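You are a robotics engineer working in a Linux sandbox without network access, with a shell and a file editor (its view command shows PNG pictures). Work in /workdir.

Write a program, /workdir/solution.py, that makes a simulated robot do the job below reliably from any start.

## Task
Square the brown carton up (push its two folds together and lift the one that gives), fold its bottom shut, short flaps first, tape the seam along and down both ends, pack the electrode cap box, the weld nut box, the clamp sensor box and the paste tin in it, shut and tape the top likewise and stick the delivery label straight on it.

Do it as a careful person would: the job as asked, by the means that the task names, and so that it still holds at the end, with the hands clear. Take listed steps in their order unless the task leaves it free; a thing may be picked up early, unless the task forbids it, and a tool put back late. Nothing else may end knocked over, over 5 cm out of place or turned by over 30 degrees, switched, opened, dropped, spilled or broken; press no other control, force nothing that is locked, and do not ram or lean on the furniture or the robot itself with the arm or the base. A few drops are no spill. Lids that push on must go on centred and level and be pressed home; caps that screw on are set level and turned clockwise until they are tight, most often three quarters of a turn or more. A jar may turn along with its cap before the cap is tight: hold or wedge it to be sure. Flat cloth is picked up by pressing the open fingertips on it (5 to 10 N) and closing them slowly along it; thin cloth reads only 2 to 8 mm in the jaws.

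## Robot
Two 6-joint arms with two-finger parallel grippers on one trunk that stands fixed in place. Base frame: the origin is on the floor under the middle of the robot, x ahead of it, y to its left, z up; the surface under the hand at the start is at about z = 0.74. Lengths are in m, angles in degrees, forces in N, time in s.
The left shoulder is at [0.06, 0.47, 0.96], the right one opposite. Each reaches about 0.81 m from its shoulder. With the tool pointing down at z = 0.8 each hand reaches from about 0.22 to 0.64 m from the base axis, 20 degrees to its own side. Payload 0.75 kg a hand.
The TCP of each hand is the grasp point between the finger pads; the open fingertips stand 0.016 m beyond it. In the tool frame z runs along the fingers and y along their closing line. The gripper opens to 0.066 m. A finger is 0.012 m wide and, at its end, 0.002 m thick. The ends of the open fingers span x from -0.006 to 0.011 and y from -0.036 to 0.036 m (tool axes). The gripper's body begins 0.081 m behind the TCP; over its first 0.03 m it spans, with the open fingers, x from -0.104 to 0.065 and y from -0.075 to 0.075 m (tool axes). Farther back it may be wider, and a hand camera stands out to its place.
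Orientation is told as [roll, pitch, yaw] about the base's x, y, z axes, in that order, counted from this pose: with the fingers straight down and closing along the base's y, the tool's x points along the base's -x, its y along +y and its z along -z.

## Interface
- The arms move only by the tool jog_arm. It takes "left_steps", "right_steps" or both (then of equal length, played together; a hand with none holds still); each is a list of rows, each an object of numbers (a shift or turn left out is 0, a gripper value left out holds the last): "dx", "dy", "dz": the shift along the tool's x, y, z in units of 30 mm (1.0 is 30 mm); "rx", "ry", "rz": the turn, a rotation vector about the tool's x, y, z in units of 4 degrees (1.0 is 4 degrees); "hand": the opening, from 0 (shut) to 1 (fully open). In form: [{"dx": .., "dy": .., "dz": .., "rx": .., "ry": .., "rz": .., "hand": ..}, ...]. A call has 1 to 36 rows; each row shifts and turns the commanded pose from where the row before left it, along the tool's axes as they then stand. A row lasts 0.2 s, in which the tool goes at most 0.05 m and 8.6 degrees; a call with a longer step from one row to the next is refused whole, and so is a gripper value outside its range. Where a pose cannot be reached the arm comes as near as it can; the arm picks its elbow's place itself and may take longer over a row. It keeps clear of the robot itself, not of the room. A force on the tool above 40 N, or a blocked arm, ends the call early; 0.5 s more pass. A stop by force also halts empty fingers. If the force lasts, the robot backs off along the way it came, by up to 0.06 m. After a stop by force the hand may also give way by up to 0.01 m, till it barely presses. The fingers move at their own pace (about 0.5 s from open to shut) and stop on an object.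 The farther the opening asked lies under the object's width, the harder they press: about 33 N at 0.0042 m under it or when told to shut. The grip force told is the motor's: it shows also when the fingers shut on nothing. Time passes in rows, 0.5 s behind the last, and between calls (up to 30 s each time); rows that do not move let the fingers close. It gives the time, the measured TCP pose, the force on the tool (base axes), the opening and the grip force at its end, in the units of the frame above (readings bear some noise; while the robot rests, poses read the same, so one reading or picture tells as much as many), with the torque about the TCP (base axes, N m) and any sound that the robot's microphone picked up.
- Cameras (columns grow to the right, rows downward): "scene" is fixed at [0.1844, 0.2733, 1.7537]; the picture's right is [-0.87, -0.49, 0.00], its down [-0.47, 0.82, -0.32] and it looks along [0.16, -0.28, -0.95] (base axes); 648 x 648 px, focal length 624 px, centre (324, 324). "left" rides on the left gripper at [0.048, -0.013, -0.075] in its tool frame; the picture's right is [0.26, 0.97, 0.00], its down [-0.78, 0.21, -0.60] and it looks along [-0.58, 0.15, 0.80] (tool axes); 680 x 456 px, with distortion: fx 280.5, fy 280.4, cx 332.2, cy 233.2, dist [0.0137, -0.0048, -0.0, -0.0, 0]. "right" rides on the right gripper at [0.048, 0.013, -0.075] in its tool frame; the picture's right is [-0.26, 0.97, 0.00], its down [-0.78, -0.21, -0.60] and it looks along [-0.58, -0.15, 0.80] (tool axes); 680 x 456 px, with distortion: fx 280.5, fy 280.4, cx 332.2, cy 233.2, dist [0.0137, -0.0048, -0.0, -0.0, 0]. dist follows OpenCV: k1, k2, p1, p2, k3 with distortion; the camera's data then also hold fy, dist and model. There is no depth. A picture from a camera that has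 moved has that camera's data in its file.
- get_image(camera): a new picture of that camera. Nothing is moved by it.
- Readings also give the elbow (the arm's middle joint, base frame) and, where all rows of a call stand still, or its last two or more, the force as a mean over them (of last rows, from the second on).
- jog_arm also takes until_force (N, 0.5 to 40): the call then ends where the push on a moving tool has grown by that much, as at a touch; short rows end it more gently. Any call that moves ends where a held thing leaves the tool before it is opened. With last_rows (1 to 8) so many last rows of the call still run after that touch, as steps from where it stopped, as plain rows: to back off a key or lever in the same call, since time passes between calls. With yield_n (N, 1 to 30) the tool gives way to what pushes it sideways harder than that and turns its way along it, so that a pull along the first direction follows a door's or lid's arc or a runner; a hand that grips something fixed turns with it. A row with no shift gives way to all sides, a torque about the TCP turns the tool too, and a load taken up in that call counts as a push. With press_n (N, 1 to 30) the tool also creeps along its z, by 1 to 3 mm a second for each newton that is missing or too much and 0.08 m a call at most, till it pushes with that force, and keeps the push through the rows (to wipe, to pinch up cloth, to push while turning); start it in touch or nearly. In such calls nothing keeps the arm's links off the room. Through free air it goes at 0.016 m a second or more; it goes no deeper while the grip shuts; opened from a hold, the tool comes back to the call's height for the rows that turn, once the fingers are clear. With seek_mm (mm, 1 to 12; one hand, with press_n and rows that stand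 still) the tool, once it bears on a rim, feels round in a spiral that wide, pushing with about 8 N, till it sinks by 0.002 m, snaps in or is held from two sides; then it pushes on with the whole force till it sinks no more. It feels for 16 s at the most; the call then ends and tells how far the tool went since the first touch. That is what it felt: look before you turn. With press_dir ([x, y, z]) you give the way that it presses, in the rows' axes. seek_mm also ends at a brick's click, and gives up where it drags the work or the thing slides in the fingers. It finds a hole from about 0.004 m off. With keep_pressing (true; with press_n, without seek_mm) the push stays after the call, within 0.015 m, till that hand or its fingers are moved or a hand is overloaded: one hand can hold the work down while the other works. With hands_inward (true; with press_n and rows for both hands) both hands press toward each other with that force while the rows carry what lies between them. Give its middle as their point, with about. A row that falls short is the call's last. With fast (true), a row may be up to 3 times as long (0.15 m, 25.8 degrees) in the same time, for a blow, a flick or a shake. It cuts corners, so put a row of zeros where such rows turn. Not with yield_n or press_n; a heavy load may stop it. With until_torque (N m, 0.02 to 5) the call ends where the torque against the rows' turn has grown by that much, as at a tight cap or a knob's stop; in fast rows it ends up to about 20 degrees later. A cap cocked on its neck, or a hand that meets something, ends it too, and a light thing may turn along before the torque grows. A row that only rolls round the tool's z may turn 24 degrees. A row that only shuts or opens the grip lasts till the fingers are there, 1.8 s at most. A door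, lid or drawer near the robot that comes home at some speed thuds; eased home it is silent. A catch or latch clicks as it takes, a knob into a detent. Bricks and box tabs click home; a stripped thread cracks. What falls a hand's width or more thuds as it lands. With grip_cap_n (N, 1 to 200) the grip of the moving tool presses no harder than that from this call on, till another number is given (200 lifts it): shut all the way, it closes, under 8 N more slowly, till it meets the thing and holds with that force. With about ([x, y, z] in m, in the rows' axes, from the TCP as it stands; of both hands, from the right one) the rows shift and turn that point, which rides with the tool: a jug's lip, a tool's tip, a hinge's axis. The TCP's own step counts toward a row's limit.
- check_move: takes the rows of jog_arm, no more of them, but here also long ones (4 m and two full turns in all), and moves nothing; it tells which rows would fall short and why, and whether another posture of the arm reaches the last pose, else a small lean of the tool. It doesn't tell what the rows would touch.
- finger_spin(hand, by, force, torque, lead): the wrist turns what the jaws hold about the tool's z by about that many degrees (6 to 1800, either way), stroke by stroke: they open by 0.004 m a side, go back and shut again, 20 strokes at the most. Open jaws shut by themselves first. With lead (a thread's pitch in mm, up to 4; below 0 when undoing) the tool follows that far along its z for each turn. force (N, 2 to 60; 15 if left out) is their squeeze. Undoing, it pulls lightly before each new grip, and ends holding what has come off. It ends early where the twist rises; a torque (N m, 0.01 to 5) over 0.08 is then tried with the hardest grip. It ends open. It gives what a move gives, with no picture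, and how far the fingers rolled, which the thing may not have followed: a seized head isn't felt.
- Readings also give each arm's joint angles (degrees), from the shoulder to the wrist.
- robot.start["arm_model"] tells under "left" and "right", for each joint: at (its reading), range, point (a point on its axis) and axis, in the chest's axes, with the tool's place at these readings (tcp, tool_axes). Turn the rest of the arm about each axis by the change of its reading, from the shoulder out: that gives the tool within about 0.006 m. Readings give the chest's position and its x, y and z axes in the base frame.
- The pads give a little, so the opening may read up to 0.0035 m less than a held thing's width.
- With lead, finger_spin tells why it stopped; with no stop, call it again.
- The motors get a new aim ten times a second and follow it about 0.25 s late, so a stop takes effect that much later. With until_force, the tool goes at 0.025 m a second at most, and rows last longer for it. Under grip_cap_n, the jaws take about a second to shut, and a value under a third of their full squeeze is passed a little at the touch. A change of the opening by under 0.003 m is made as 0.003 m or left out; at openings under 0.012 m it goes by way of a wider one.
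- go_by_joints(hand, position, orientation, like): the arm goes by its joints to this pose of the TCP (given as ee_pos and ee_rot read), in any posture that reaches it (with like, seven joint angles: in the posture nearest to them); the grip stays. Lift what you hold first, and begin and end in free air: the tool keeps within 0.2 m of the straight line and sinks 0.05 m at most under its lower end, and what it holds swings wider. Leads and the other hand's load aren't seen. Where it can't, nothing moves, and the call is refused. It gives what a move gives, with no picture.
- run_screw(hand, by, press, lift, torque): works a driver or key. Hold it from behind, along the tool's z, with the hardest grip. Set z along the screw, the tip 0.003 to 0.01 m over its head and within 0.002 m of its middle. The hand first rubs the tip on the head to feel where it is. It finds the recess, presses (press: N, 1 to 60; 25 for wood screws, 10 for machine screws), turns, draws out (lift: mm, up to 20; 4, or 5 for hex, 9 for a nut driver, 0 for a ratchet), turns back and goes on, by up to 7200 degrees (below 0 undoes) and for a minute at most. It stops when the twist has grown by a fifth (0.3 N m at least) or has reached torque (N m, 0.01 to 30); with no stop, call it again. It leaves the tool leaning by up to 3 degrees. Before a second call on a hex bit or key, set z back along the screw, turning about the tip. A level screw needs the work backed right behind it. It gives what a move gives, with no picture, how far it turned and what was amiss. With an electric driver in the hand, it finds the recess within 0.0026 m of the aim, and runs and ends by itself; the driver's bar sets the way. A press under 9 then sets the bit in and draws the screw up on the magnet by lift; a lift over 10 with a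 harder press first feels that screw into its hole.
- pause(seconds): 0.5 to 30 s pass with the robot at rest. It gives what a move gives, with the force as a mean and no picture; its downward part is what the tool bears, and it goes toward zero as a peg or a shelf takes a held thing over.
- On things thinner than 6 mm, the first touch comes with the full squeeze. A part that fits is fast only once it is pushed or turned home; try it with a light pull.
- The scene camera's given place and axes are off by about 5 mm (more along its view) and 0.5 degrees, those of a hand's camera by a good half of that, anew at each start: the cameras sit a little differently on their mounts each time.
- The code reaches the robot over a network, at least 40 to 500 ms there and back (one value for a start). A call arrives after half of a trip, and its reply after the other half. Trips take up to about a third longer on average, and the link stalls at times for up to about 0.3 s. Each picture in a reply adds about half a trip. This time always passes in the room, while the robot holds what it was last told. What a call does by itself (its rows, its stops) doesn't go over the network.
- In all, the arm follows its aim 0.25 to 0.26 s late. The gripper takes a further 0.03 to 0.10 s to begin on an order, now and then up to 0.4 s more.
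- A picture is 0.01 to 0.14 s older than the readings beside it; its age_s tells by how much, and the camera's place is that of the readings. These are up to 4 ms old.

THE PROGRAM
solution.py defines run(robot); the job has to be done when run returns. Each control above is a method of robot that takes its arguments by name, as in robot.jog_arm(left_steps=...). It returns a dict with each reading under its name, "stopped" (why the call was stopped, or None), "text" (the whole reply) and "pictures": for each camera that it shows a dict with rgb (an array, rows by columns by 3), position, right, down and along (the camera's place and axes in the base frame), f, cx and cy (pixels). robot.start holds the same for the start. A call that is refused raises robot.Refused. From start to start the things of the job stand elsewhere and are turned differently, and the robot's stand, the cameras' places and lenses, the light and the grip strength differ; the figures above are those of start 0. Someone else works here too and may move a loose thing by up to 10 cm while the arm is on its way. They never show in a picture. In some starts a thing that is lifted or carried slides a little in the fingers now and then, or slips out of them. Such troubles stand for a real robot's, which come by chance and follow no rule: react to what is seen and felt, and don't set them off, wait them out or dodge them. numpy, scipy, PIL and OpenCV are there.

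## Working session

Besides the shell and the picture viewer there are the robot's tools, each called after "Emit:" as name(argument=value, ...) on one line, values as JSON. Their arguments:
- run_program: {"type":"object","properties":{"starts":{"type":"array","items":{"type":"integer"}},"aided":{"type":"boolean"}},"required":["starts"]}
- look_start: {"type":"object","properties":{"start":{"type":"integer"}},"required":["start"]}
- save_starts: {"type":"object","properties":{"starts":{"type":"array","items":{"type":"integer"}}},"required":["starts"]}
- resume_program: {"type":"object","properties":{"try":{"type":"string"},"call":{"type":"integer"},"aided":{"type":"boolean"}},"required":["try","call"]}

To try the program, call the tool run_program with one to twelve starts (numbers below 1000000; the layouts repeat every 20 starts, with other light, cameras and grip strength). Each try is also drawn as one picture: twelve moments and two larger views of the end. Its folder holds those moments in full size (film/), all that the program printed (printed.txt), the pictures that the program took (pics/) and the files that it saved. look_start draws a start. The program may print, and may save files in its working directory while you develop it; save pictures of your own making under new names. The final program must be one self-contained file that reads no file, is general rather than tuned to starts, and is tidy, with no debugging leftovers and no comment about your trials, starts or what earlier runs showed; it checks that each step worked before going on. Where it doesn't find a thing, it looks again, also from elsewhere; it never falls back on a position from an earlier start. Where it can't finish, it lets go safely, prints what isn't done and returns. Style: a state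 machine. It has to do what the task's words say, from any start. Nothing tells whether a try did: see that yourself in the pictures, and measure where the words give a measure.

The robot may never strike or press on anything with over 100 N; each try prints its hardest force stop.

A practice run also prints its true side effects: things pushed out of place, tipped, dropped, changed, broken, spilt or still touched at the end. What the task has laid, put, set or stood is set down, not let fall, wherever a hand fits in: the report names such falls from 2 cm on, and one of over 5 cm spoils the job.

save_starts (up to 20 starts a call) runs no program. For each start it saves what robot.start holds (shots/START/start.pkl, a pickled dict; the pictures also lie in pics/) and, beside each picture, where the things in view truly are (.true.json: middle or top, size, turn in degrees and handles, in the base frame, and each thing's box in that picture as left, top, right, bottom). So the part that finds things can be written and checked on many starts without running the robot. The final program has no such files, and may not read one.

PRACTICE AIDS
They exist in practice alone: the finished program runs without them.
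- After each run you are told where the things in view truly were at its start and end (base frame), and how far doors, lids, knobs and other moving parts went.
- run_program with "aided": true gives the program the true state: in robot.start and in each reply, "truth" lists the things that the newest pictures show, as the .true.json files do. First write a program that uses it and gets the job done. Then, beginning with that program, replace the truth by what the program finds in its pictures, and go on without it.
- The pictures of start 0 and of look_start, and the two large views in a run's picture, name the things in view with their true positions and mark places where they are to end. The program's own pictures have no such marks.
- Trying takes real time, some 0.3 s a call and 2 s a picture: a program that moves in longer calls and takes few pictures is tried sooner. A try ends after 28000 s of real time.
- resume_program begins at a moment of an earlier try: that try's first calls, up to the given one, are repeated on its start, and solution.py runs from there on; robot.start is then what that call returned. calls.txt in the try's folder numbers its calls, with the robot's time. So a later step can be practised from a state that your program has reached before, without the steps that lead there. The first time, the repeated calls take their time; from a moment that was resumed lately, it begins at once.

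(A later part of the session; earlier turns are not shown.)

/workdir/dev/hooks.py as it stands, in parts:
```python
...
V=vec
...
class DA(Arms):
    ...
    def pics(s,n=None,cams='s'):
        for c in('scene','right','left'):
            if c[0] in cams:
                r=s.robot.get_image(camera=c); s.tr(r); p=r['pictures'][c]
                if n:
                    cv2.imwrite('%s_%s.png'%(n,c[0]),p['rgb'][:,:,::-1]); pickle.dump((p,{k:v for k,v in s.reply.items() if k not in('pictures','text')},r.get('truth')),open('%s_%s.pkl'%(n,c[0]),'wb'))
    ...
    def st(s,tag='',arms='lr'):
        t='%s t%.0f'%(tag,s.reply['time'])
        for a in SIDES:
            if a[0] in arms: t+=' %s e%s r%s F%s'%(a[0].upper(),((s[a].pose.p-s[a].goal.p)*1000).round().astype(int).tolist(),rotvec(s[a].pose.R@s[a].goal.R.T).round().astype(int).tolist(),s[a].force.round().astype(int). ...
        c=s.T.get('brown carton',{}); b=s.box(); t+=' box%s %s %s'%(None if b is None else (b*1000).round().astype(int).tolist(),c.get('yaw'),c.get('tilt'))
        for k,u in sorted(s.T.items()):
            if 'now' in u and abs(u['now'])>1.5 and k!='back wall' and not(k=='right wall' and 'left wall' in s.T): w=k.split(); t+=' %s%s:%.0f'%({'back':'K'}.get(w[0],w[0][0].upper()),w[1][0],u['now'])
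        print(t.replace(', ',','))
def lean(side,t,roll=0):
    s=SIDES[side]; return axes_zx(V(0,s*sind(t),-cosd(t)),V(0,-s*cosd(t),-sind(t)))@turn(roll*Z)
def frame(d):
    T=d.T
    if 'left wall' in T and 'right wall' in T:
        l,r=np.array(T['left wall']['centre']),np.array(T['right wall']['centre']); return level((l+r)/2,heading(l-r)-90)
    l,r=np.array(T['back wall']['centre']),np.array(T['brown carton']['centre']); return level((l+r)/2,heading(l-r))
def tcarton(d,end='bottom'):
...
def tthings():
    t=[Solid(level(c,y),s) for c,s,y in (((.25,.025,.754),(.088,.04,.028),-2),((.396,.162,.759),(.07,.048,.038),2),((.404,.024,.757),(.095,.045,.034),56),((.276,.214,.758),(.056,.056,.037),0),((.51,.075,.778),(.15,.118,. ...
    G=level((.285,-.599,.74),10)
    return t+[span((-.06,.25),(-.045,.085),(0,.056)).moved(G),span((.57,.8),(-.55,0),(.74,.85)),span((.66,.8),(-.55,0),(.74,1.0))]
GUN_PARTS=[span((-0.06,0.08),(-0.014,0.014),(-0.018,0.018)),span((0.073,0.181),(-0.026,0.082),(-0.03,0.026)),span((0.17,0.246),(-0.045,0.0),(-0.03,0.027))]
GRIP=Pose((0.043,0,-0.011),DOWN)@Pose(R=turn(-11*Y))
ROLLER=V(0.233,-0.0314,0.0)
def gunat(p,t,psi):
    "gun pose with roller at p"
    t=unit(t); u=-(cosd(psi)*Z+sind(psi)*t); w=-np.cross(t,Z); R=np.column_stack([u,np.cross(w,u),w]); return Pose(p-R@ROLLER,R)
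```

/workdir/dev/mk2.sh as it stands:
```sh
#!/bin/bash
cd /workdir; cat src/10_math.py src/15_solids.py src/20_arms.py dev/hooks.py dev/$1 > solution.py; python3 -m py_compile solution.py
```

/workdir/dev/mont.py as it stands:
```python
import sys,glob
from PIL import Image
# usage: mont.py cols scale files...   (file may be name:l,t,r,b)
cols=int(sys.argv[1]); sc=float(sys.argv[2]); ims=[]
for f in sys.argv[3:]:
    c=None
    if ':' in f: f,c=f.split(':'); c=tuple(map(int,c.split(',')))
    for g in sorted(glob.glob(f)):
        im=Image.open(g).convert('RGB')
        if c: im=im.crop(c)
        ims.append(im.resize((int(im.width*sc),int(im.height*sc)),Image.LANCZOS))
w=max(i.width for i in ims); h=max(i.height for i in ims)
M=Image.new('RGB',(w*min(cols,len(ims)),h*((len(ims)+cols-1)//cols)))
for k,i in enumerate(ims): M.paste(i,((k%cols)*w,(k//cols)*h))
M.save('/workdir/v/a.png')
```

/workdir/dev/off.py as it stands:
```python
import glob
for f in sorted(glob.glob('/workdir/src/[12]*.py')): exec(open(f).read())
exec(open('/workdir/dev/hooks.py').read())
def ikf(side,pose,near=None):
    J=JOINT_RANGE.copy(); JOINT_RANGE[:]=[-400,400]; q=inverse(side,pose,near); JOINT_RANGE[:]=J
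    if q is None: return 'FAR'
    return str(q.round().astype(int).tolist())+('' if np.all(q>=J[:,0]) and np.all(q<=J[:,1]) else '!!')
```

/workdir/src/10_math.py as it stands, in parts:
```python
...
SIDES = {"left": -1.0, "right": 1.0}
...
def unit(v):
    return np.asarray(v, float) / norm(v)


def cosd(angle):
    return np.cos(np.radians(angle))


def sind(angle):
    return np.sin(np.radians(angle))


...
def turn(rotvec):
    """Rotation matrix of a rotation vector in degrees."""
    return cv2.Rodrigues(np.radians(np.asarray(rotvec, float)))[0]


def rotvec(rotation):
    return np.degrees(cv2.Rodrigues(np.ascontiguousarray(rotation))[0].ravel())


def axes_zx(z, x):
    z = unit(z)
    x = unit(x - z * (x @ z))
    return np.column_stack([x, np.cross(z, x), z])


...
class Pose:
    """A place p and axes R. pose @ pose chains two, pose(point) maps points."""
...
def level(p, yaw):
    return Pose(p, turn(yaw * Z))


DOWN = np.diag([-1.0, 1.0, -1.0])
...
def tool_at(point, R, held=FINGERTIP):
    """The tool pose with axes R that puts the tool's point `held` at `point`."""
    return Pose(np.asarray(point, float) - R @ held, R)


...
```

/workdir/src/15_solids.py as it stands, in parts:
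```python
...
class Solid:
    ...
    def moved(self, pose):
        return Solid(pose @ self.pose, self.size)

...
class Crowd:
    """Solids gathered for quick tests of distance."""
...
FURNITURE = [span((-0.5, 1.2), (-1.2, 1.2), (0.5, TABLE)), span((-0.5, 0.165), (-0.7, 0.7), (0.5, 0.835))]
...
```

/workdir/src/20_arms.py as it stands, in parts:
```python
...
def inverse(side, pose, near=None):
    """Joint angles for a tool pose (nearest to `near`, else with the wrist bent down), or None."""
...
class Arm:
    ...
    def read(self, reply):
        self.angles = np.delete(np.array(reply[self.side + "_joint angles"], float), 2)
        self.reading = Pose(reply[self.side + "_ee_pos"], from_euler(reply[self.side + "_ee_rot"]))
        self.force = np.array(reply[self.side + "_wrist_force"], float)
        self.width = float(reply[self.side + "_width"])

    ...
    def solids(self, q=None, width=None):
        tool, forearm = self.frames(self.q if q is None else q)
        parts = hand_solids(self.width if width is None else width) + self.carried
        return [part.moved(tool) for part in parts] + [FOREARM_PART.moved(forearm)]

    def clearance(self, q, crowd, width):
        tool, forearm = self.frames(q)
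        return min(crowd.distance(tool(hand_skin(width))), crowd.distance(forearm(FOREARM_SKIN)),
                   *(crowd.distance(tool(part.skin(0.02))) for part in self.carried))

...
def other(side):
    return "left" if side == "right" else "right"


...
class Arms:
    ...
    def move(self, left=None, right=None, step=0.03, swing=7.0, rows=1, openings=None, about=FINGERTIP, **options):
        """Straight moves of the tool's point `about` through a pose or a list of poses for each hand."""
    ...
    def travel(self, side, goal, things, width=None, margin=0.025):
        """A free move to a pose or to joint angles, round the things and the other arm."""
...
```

View /workdir/v/a.png

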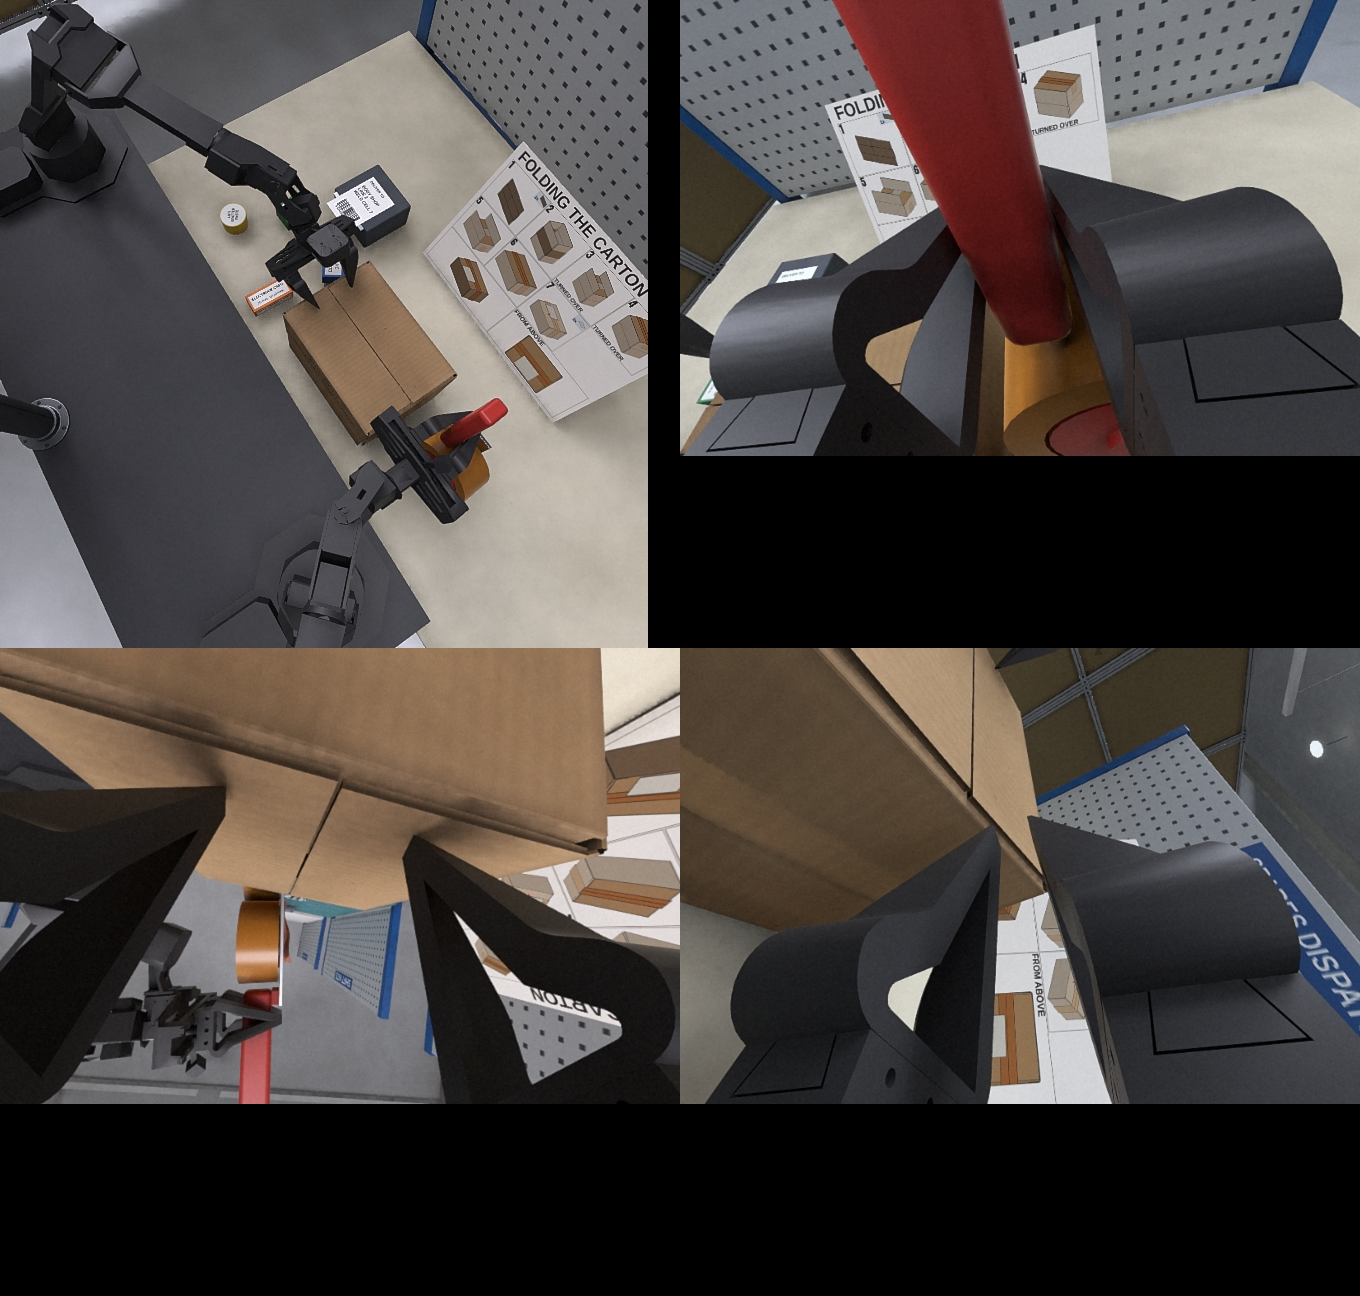

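```bash
cd /workdir; cat >> dev/hooks.py <<'E'
def tgrip(d):
    "tool pose in the gun frame, from truth"
    g=d.T['red tape gun']; h=np.array(g['handles'][0]); c=np.array(g['centre']); T=d.right.pose; v=T.R[:,1]
    u=c-h; u=unit(u-v*(u@v)); G=Pose(h,np.column_stack([u,v,np.cross(u,v)])); P=G.inverse()@T
    print('grip',P.p,rotvec(P.R@DOWN.T).round(1),'v off',(c-h)@v); return P
def names(d): print({k:(v.get('centre'),v.get('size')) for k,v in d.T.items() if 'tape' in k and 'gun' not in k})
E
cat > dev/e19.py <<'E'
def run(robot):
    d=DA(robot,7,41)
    d.pics(); B=frame(d); print(B.p); GR=tgrip(d); t=B.R[:,1]
    d.right.point=GR.inverse()(ROLLER)
    def go(L,f,**k): d.move(right=[gunat(B(0,y,z),t,psi)@GR for y,z,psi in L],about=d.right.point,pushes={'right':B.R@V(0,*f)},**k)
    go([(-0.15,0.005,0)],(0,0),step=0.01); d.st('pre'); GR=tgrip(d)
    go([(-0.136,0.005,0)],(0,0),step=0.005); go([(-0.136,0.005,0)],(7,0),rows=3); d.st('touch'); d.pics('a','sl'); names(d)
    go([(-0.136,0.053,0)],(7,0),step=0.008); d.st('up'); d.pics('b','sl'); names(d)
    for a in (30,60,90): go([(-0.124-0.012*cosd(a),0.053+0.012*sind(a),a/3)],(7*cosd(a),-8*sind(a)),rows=2)
    d.st('corner')
    go([(-0.06,0.065,30)],(0,-10),step=0.01); d.st('top'); d.pics('c','slr'); names(d); GR=tgrip(d)
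E
dev/mk2.sh e19.py
```

```text
(no output)
```

Emit:
resume_program(try="041_start7", call=100, aided=true)

```text
start 7: the program ran to its end; ended at 185 s after 16 calls; force stops 0; side effects: spares back bottom is still touched; spares front bottom is still touched; spares gun is still touched; picture: runs/042_start7/film.png
truly, at the start (base frame, m): brown carton middle [0.335, -0.165, 0.742], turned -90.0 degrees; electrode cap box middle [0.25, 0.025, 0.754], turned -2.0 degrees; brown carton inside top [0.29, -0.165, 0.828], turned -90.0 degrees; weld nut box middle [0.396, 0.162, 0.759], turned -178.0 degrees; clamp sensor box middle [0.402, 0.024, 0.757], turned 55.0 degrees; paste tin middle [0.276, 0.214, 0.758], turned 58.0 degrees; delivery label middle [0.5, 0.075, 0.815], turned -90.0 degrees; brown carton back top flap middle [0.429, -0.335, 0.752], turned to 0.0 degrees (shut 90.0, open 0.0); brown carton back wall middle [0.335, -0.335, 0.752], turned to 178.0 degrees (shut 90.0, open 0.0); leaflet middle [0.669, -0.27, 0.873], turned -90.0 degrees; brown carton front top flap middle [0.429, -0.165, 0.742], turned to 0.0 degrees (shut 90.0, open 0.0); brown carton left top flap middle [0.425, -0.13, 0.749], turned to 0.0 degrees (shut 90.0, open 0.0); brown carton left wall middle [0.335, -0.13, 0.749], turned to 2.0 degrees (shut 90.0, open 0.0); brown carton back bottom flap middle [0.241, -0.335, 0.752], turned to 0.0 degrees (shut 90.0, open 0.0); red tape gun middle [0.374, -0.566, 0.769], turned 10.0 degrees; brown carton front bottom flap middle [0.241, -0.165, 0.742], turned to 0.0 degrees (shut 90.0, open 0.0)
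truly, at the end (base frame, m): brown carton middle [0.237, -0.2, 0.876], turned -88.0 degrees; electrode cap box middle [0.25, 0.025, 0.754], turned -2.0 degrees; brown carton inside top [0.324, -0.197, 0.921], turned -88.0 degrees; weld nut box middle [0.396, 0.162, 0.759], turned -178.0 degrees; clamp sensor box middle [0.404, 0.024, 0.757], turned 56.0 degrees; paste tin middle [0.276, 0.214, 0.758], turned 58.0 degrees; delivery label middle [0.5, 0.075, 0.815], turned -90.0 degrees; brown carton left bottom flap middle [0.321, -0.12, 0.923], turned to 90.0 degrees (shut 90.0, open 0.0); brown carton left wall middle [0.32, -0.077, 0.876], turned to 89.0 degrees (shut 90.0, open 0.0); red tape gun middle [0.326, -0.24, 1.082], turned -89.0 degrees; brown carton front bottom flap middle [0.28, -0.198, 0.927], turned to 90.3 degrees (shut 90.0, open 0.0); brown carton back bottom flap middle [0.368, -0.198, 0.927], turned to 90.3 degrees (shut 90.0, open 0.0); brown carton back wall middle [0.411, -0.197, 0.876], turned to 90.9 degrees (shut 90.0, open 0.0); brown carton right bottom flap middle [0.327, -0.277, 0.923], turned to 90.0 degrees (shut 90.0, open 0.0); brown carton front top flap middle [0.236, -0.2, 0.783], turned to -1.0 degrees (shut 90.0, open 0.0); brown carton right wall middle [0.327, -0.32, 0.876], turned to 89.1 degrees (shut 90.0, open 0.0)
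truly, parts that move: brown carton back top flap turns from 90 (shut) to 0 (open) degrees: 0 at the start, 0 to 1.3 on the way, 1.3 at the end; brown carton back wall turns from 90 (shut) to 0 (open) degrees: 178 at the start, 90.6 to 178 on the way, 90.9 at the end; brown carton front top flap turns from 90 (shut) to 0 (open) degrees: 0 at the start, -1.1 to 0 on the way, -1 at the end; brown carton left top flap turns from 90 (shut) to 0 (open) degrees: 0 at the start, 0 to 0 on the way, 0 at the end; brown carton left wall turns from 90 (shut) to 0 (open) degrees: 2 at the start, 2 to 89.4 on the way, 89 at the end; brown carton back bottom flap turns from 90 (shut) to 0 (open) degrees: 0 at the start, -1 to 90.3 on the way, 90.3 at the end; brown carton front bottom flap turns from 90 (shut) to 0 (open) degrees: 0 at the start, 0 to 90.3 on the way, 90.3 at the end; brown carton right bottom flap turns from 90 (shut) to 0 (open) degrees: 83.8 at the start, 83.8 to 90 on the way, 90 at the end
[ 0.3245 -0.198   0.876 ]
grip [ 0.0428 -0.0026 -0.0114] [ 0.  -1.2 -0. ] v off 0.017356165577002234
pre t170 L e[4,5,2] r[0,0,0] F[0,5,26] R e[-1,-1,-3] r[0,1,0] F[2,-1,3] box[324,-198,876] -88.0 90 Kb:90 Fb:90 Lb:90 Lw:89 Rb:90
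grip [ 0.043  -0.0025 -0.0118] [-0.  -1.4 -0. ] v off 0.01721856687443672
touch t173 L e[4,5,2] r[0,0,0] F[-1,7,25] R e[-3,5,-4] r[-2,1,1] F[-4,-7,-8] box[324,-198,876] -88.0 90 Kb:90 Fb:90 Lb:90 Lw:89 Rb:90
{}
up t176 L e[5,5,3] r[0,0,0] F[-1,5,26] R e[-3,8,-6] r[-2,1,2] F[-1,-2,-12] box[324,-198,876] -88.0 90 Kb:90 Fb:90 Lb:90 Lw:89 Rb:90
{}
  NOTE heard: rip
corner t181 L e[5,5,2] r[0,0,0] F[0,6,25] R e[0,-5,-13] r[-2,2,-1] F[-1,-12,-6] box[324,-198,876] -88.0 90 Kb:90 Fb:90 Lb:90 Lw:89 Rb:90
  NOTE heard: rip, rip
top t183 L e[5,5,2] r[0,0,0] F[0,5,25] R e[0,-3,-10] r[-4,1,0] F[-1,-10,2] box[324,-198,876] -88.0 90 Kb:90 Fb:90 Lb:90 Lw:89 Rb:90
{}
grip [ 0.0415  0.0011 -0.0115] [ 0.  -2.4 -0. ] v off 0.026081485813315423
```

```bash
cd /workdir; R=runs/042_start7; python3 dev/mont.py 2 2.4 $R/b_s.png:260,250,540,530 $R/c_s.png:260,230,540,510 $R/c_l.png:160,130,440,410 $R/c_r.png:200,176,480,456; cat $R/calls.txt | tail -17
```

```text
100 168.2 s jog_arm
101 168.4 s get_image
102 170.2 s jog_arm
103 171.6 s jog_arm
104 173.2 s jog_arm
105 173.5 s get_image
106 173.9 s get_image
107 176.1 s jog_arm
108 176.5 s get_image
109 177.0 s get_image
110 178.4 s jog_arm
111 179.8 s jog_arm
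112 181.1 s jog_arm
113 183.4 s jog_arm
114 183.9 s get_image
115 184.3 s get_image
116 184.9 s get_image
```

View /workdir/v/a.png

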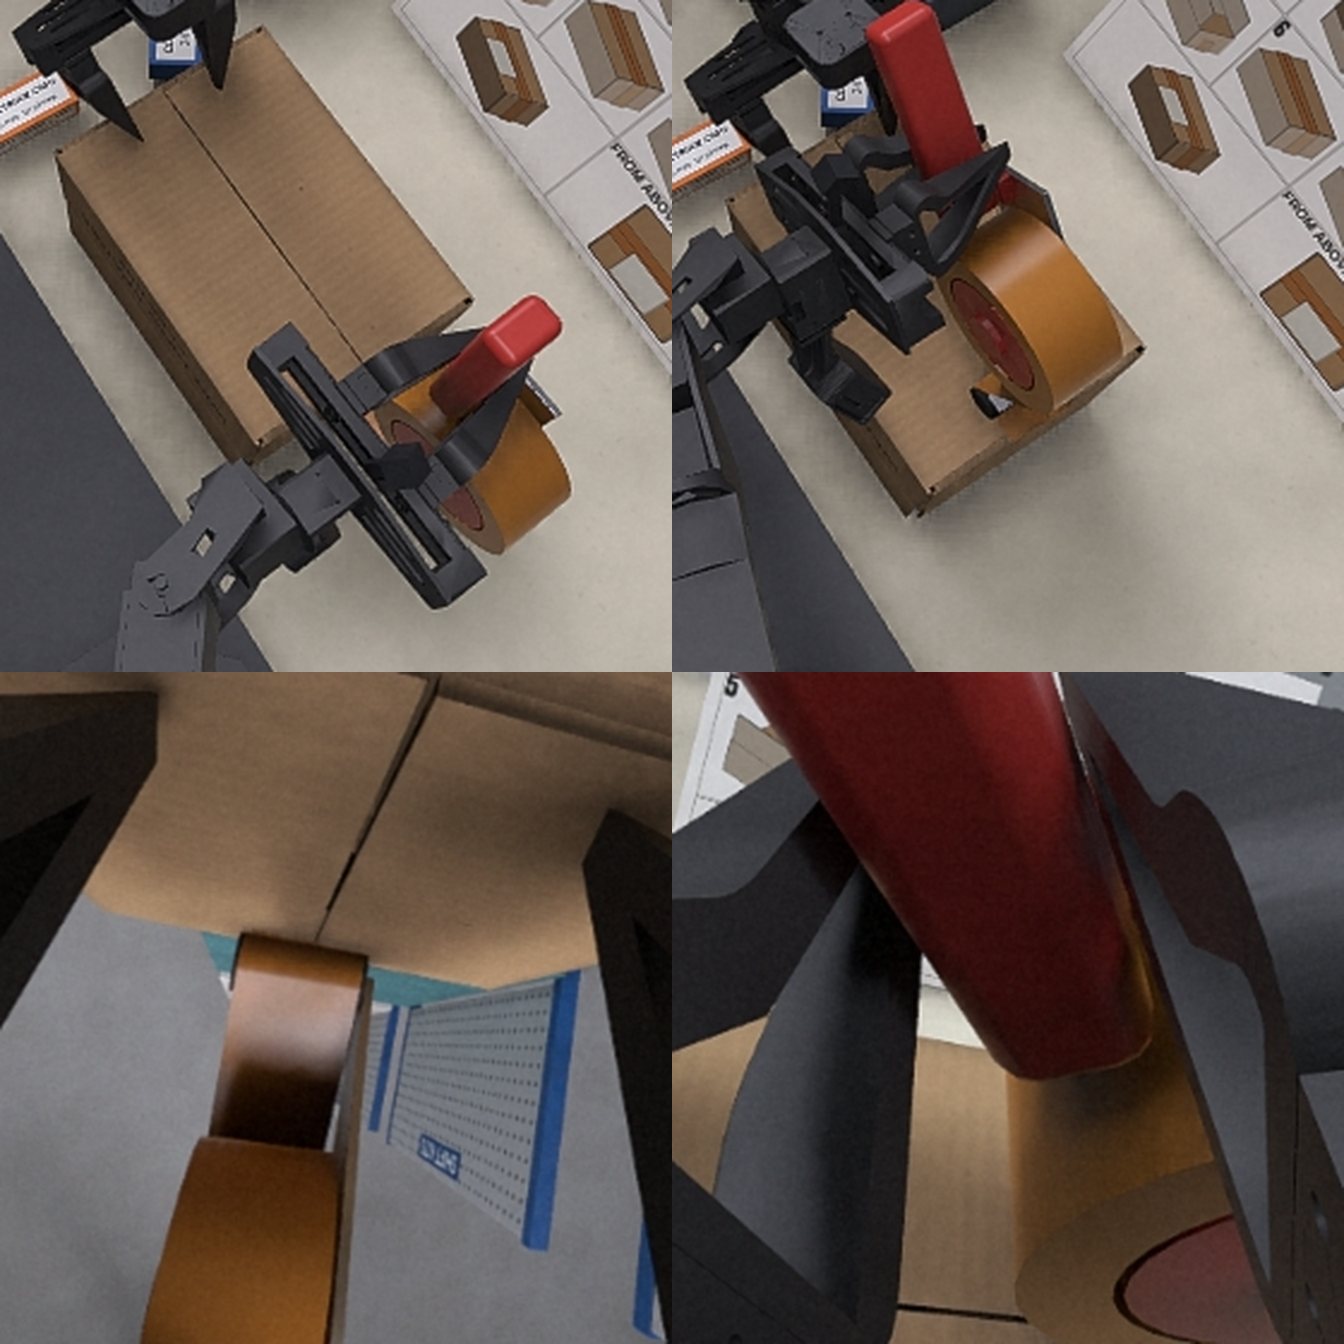

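```bash
cd /workdir; cat > /tmp/t.py <<'E'
exec(open('/workdir/dev/off.py').read())
B=level((0.324,-0.197,0.876),2); t=B.R[:,1]
for al in (0,30,45):
  GR=Pose((0.043,0,-0.011),DOWN)@Pose(R=turn(al*Y)); print(al,GR.R[:,2],'pick',ikf('right',level((0.285,-0.599,0.769),10)@GR))
  for y,z,ps in ((-0.136,0.005,(-60,-40,-20,0)),(-0.12,0.065,(-20,0,20)),(0,0.065,(-20,0,20)),(0.12,0.065,(-20,0,20)),(0.136,0.005,(20,40,60,80))):
    print('  ',y,z,*['%d:%s'%(p,ikf('right',gunat(B(0,y,z),t,p)@GR).replace(' ','')) for p in ps])
E
python3 /tmp/t.py; ls runs/01[0-9]*/*.png | tr '\n' ' ' | sed 's/runs\///g' | cut -c1-1500
```

```text
0 [ 0.  0. -1.] pick [-24, 19, 133, 0, 28, -34]
   -0.136 0.005 -60:[-30,8,172,148,90,60] -40:[-10,-27,173,165,57,48] -20:[23,-41,167,-146,41,-7] 0:[51,-34,159,-117,57,-47]
   -0.12 0.065 -20:[32,-49,157,-118,35,-37] 0:[55,-39,148,-104,55,-66] 20:[67,-25,140,-101,67,-83]
   0 0.065 -20:[65,-25,145,-104,67,-37] 0:[72,-15,132,-99,72,-62] 20:[76,-3,120,-97,76,-83]
   0.12 0.065 -20:[76,-3,124,-99,76,-38] 0:[79,5,109,-96,78,-65] 20:[81,17,92,-94,79,-90]
   0.136 0.005 20:[81,24,93,-95,80,-82] 40:[82,37,76,-94,81,-107] 60:[83,51,58,-93,82,-131] 80:[84,66,40,-92,82,-154]
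30 [-0.5    0.    -0.866] pick [-16, 33, 113, -14, 62, -16]
   -0.136 0.005 -60:[19,31,166,-132,117,77]!! -40:[24,17,168,-136,116,48]!! -20:[33,6,167,-140,112,17]!! 0:[43,1,163,-144,107,-11]
   -0.12 0.065 -20:[39,-16,163,-139,94,-2] 0:[47,-17,158,-142,90,-27] 20:[55,-13,153,-144,86,-48]
   0 0.065 -20:[63,0,145,-120,103,-12] 0:[66,1,139,-128,98,-36] 20:[69,4,133,-133,90,-57]
   0.12 0.065 -20:[73,15,122,-115,105,-22] 0:[74,17,115,-124,98,-46] 20:[76,21,107,-128,88,-68]
   0.136 0.005 20:[77,30,105,-128,93,-62] 40:[78,36,96,-130,82,-82] 60:[78,42,88,-129,71,-102] 80:[79,48,81,-124,62,-122]
45 [-0.7071  0.     -0.7071] pick [-13, 42, 103, -17, 78, -14]
   -0.136 0.005 -60:[28,35,157,-108,115,80]!! -40:[29,28,158,-116,126,57]!! -20:[32,22,159,-131,132,28]!! 0:[36,17,158,-149,131,-4]!!
   -0.12 0.065 -20:[36,2,158,-137,118,9]!! 0:[40,-1,156,-151,114,-17]!! 20:[44,-2,153,-162,105,-39]
   0 0.065 -20:[59,12,140,-123,120,-4]!! 0:[60,11,137,-139,114,-30]!! 20:[62,11,134,-150,103,-50]
   0.12 0.065 -20:[69,24,117,-122,119,-19]!! 0:[70,24,113,-136,110,-42] 20:[71,25,109,-145,97,-61]
   0.136 0.005 20:[72,35,105,-144,103,-57] 40:[73,38,100,-149,88,-74] 60:[73,41,95,-150,72,-90] 80:[74,44,91,-147,58,-106]
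010_start7/film.png 010_start7/l3.png 010_start7/l4.png 010_start7/r3.png 010_start7/r4.png 010_start7/s3.png 010_start7/s4.png 011_start7/a_l.png 011_start7/a_r.png 011_start7/a_s.png 011_start7/b_l.png 011_start7/b_r.png 011_start7/b_s.png 011_start7/film.png 012_start7/a_l.png 012_start7/a_r.png 012_start7/a_s.png 012_start7/b_l.png 012_start7/b_r.png 012_start7/b_s.png 012_start7/film.png 013_start7/b_l.png 013_start7/b_r.png 013_start7/b_s.png 013_start7/film.png 014_start7/a_r.png 014_start7/a_s.png 014_start7/film.png 015_start7/a_l.png 015_start7/a_r.png 015_start7/a_s.png 015_start7/b_l.png 015_start7/b_r.png 015_start7/b_s.png 015_start7/film.png 016_start7/a_r.png 016_start7/b_l.png 016_start7/b_r.png 016_start7/b_s.png 016_start7/c_l.png 016_start7/c_r.png 016_start7/c_s.png 016_start7/film.png 017_start7/a_l.png 017_start7/a_s.png 017_start7/b_l.png 017_start7/b_s.png 017_start7/c_l.png 017_start7/c_s.png 017_start7/d_l.png 017_start7/d_s.png 017_start7/e_l.png 017_start7/e_s.png 017_start7/f_l.png 017_start7/f_s.png 017_start7/film.png 018_start7/a_l.png 018_start7/b_l.png 018_start7/b_s.png 018_start7/c_l.png 018_start7/c_s.png 018_start7/d_l.png 018_start7/d_s.png 018_start7/e_l.png 018_start7/e_s.png 018_start7/f_l.png 018_start7/f_s.png 018_start7/film.png 019_start7/c_l.png 019_start7/c_s.png 019_start7/e_l.png 019_start7/f_l.png 019_start7/f_s.png 019_start7/film.png 019_start7/h_l.png 019_start7/h_s.png 
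```

```bash
cd /workdir; sed -i 's/for al in (0,30,45)/for al in (-25,-45)/' /tmp/t.py; python3 /tmp/t.py; python3 dev/mont.py 2 1.0 runs/016_start7/c_l.png runs/016_start7/b_l.png runs/018_start7/c_l.png runs/019_start7/f_l.png
```

```text
-25 [ 0.4226  0.     -0.9063] pick [-36, 18, 147, 96, 18, -140]
   -0.136 0.005 -60:[-49,-4,160,101,72,87] -40:[-33,-35,159,95,48,103] -20:[4,-49,153,34,11,166] 0:[45,-41,144,-68,42,-97]
   -0.12 0.065 -20:[13,-51,142,-5,22,-153] 0:[49,-40,133,-59,51,-109] 20:[66,-23,123,-68,70,-110]
   0 0.065 -20:[56,-35,135,-67,45,-78] 0:[68,-19,118,-67,65,-92] 20:[75,-2,102,-68,78,-106]
   0.12 0.065 -20:[70,-13,118,-72,56,-65] 0:[76,2,96,-66,72,-89] 20:[79,20,72,-67,86,-111]
   0.136 0.005 20:[79,25,76,-68,83,-103] 40:[81,47,44,-71,95,-130] 60:FAR 80:FAR
-45 [ 0.7071  0.     -0.7071] pick [-49, 27, 152, 121, 45, -179]!!
   -0.136 0.005 -60:[-49,-2,146,76,74,105] -40:[-35,-28,145,66,60,125] -20:[-4,-41,140,29,40,167] 0:[36,-36,131,-31,50,-133]
   -0.12 0.065 -20:[2,-42,128,19,48,-178]!! 0:[40,-34,118,-30,61,-135] 20:[60,-17,107,-48,80,-126]
   0 0.065 -20:[42,-33,123,-22,45,-122] 0:[60,-16,105,-40,69,-115] 20:[70,3,86,-48,88,-121]
   0.12 0.065 -20:[61,-15,109,-38,52,-97] 0:[70,4,83,-42,77,-108] 20:[75,29,48,-49,100,-126]
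   0.136 0.005 20:[76,31,56,-48,94,-118] 40:FAR 60:FAR 80:FAR
```

View /workdir/v/a.png

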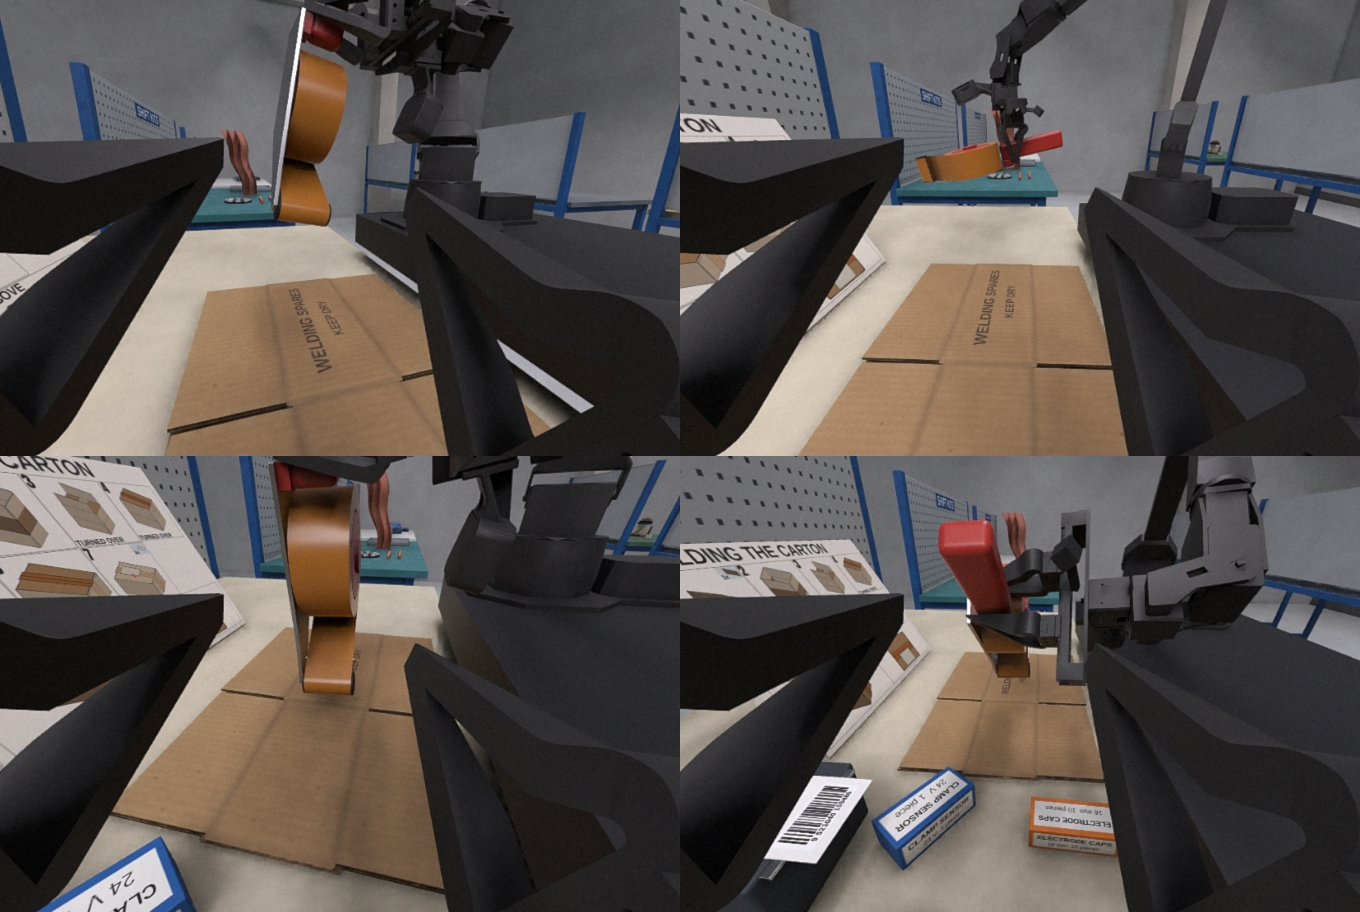

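```bash
cd /workdir; python3 dev/mont.py 2 1.0 runs/014_start7/a_r.png runs/016_start7/a_r.png runs/010_start7/r3.png runs/010_start7/r4.png; ls runs/00[2-9]*/*.png | tr '\n' ' ' | sed 's/runs\///g' | cut -c1-1200
```

```text
002_start7/film.png 003_start7/a0.png 003_start7/a1.png 003_start7/a2.png 003_start7/a3.png 003_start7/a4.png 003_start7/a5.png 003_start7/film.png 003_start7/l0.png 003_start7/l1.png 003_start7/l2.png 004_start7/film.png 004_start7/l0.png 004_start7/l1.png 004_start7/l2.png 004_start7/l3.png 004_start7/r0.png 004_start7/r1.png 004_start7/r2.png 004_start7/r3.png 004_start7/s0.png 004_start7/s2.png 004_start7/s3.png 005_start4/film.png 005_start4/g0.png 005_start4/g1.png 005_start4/g2.png 005_start4/g3.png 005_start4/g4.png 006_start5/film.png 006_start5/left00.png 006_start5/left01.png 006_start5/left02.png 006_start5/left03.png 006_start5/left04.png 006_start5/left05.png 006_start5/left06.png 006_start5/left07.png 006_start5/left08.png 006_start5/left09.png 006_start5/left10.png 006_start5/left11.png 006_start5/left12.png 006_start5/left13.png 006_start5/left14.png 006_start5/left15.png 006_start5/left16.png 006_start5/left17.png 006_start5/left18.png 006_start5/left19.png 006_start5/left20.png 006_start5/left21.png 006_start5/left22.png 006_start5/left23.png 006_start5/left24.png 006_start5/left25.png 006_start5/left26.png 006_start5/left27.png 006_start5/left28.png 006_start5/l
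```

View /workdir/v/a.png

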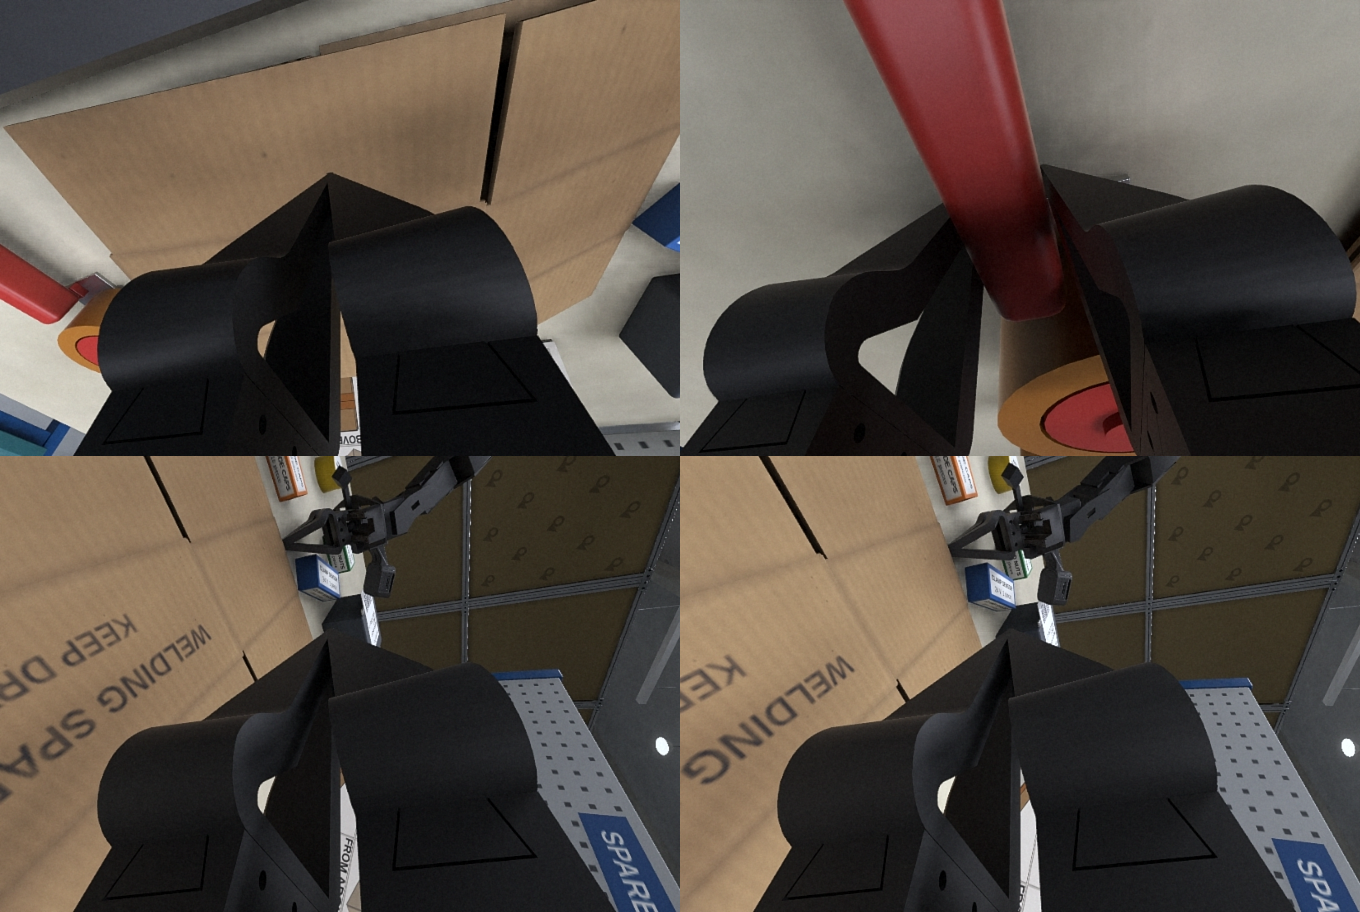

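```bash
cd /workdir; python3 dev/mont.py 2 1.0 'runs/005_start4/g[0-3].png'
```

```text
(no output)
```

View /workdir/v/a.png

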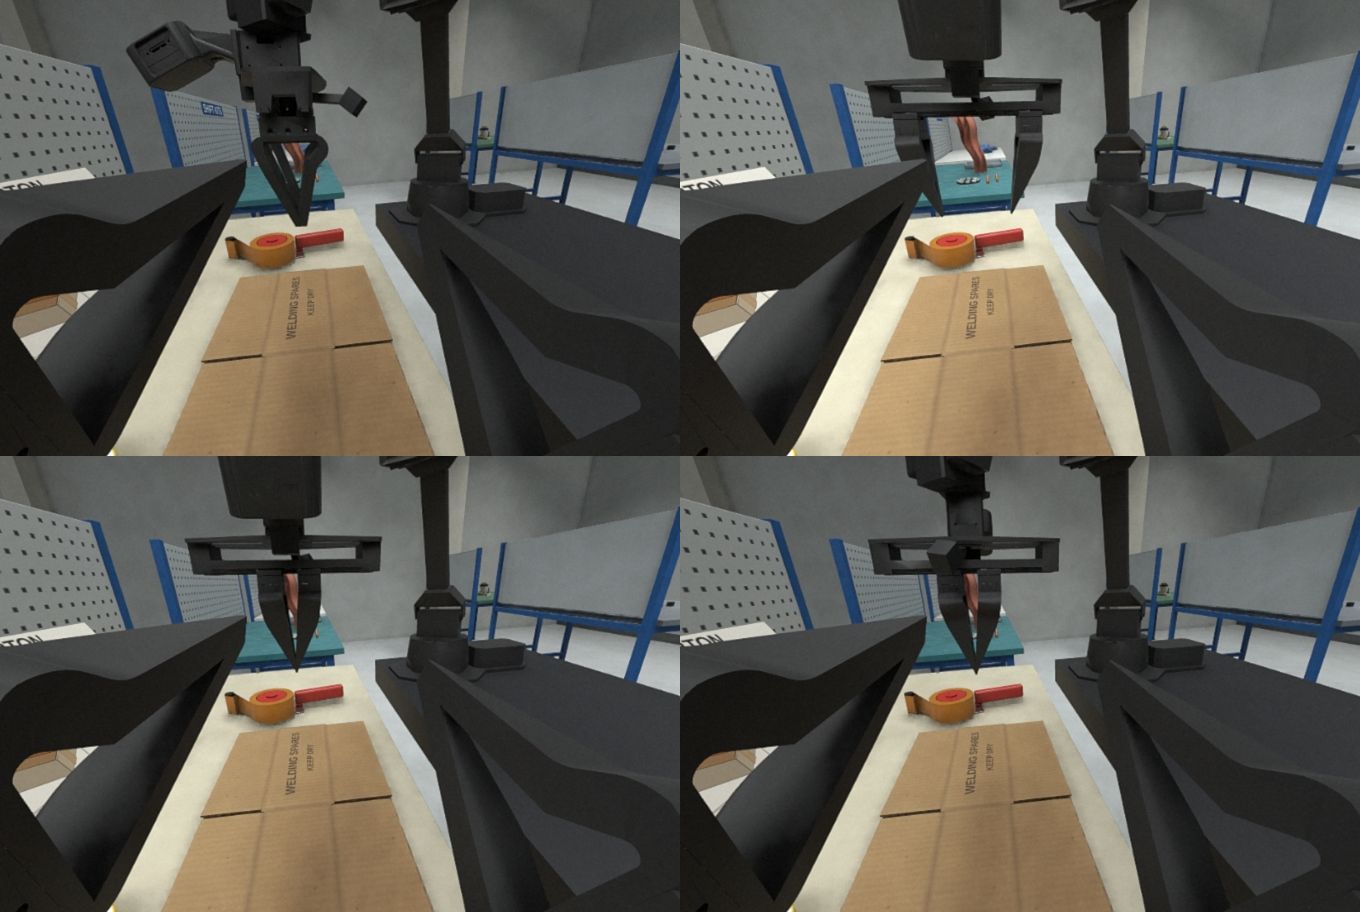

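```bash
cd /workdir; cat > dev/e20.py <<'E'
def run(robot):
    d=DA(robot,7,42)
    d.pics(); B=frame(d); t=B.R[:,1]; S={}
    def cal():
        d.pics(); g=d.T['red tape gun']; h=np.array(g['handles'][0]); c=np.array(g['centre']); T=d.right.pose
        w=np.cross(c-h,T.R[:,1]); R=axes_zx(w,c-h)@turn(-10.5*Z); P=Pose(h,R).inverse()@T
        print('   grip',P.p,rotvec(P.R@DOWN.T).round(1),'roller',B.inverse()(Pose(h,R)(ROLLER)),'w %.4f'%d.right.width); S['G']=P; d.right.point=P.inverse()(ROLLER)
    def go(L,f,**k): d.move(right=[gunat(B(0,y,z),t,psi)@S['G'] for y,z,psi in L],about=d.right.point,pushes={'right':B.R@V(0,*f)},**k)
    cal()
    go([(-0.085,0.065,0)],(0,-8)); d.st('psi0','r'); cal()
    go([(-0.04,0.065,-5)],(2,-8),step=0.008); d.st('-4','r'); cal()
    go([(0.02,0.065,-5)],(2,-8),step=0.008); d.st('2','r'); cal()
    d.move(left=d.left.goal+V(0,0.03,0.02),pushes={'left':0*Z},step=0.006); d.st('free','r')
    cam=V(0.26,0.06,1.0); zz=unit(B(0,0.12,0.04)-cam)
    d.travel('left',tool_at(V(0.22,0.06,0.93),turn(20*Z)@lean('left',55,180)),tcarton(d).solids()+tthings()[:5],0.066); d.pics('a','sl')
    for y in (0.06,0.1,0.124):
        go([(y,0.065,-5)],(2,-10),step=0.008); d.st(y,'r')
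    cal(); d.pics('b','sl')
E
dev/mk2.sh e20.py; python3 - <<'E'
exec(open('/workdir/dev/off.py').read())
for r in (0,180,90,-90): print(r,ikf('left',tool_at(V(0.22,0.06,0.93),turn(20*Z)@lean('left',55,r))),ikf('left',tool_at(V(0.24,0.06,0.93),turn(20*Z)@lean('left',90,r))))
E
```

```text
0 [68, -2, 136, 169, 9, -170]!! [63, 20, 146, 173, 76, -178]!!
180 [68, -2, 136, 169, 9, 10]!! [63, 20, 146, 173, 76, 2]!!
90 [68, -2, 136, 169, 9, 100]!! [63, 20, 146, 173, 76, 92]!!
-90 [68, -2, 136, 169, 9, -80]!! [63, 20, 146, 173, 76, -88]!!
```

```bash
cd /workdir; cat >> dev/hooks.py <<'E'
CAM={n:Pose((0.048,s*0.013,-0.075),axes_zx(V(-0.58,-s*0.15,0.80),V(-s*0.26,0.97,0))) for n,s in SIDES.items()}
def lookq(d,n,eye,at,things,w=0.066):
    cr=Crowd(things+FURNITURE+d[other(n)].solids()); best=[]
    for roll in range(0,360,15):
        P=Pose(eye,axes_zx(at-eye,V(0.1,0.2,1))@turn(roll*Z)@turn(-14*X))@CAM[n].inverse(); q=inverse(n,P)
        if q is not None: best.append((min(d[n].clearance(q,cr,w),0.035)*1e4-np.abs(q-d[n].q).sum(),roll,q))
    return max(best)[2]
E
python3 - <<'E'
s=open('/workdir/dev/e20.py').read()
s=s.replace("d.travel('left',tool_at(V(0.22,0.06,0.93),turn(20*Z)@lean('left',55,180)),tcarton(d).solids()+tthings()[:5],0.066)","W=tcarton(d).solids()+tthings()[:5]; d.travel('left',lookq(d,'left',V(0.21,0.09,0.96),B(0,0.13,0.04),W),W,0.066)")
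s=s.replace("    d.pics(); B=frame(d); t=B.R[:,1]; S={}","    d.pics(); B=frame(d); t=B.R[:,1]; S={}; d.right.carried=[p.moved(GRIP.inverse()) for p in GUN_PARTS]")
open('/workdir/dev/e20.py','w').write(s)
E
dev/mk2.sh e20.py
```

```text
(no output)
```

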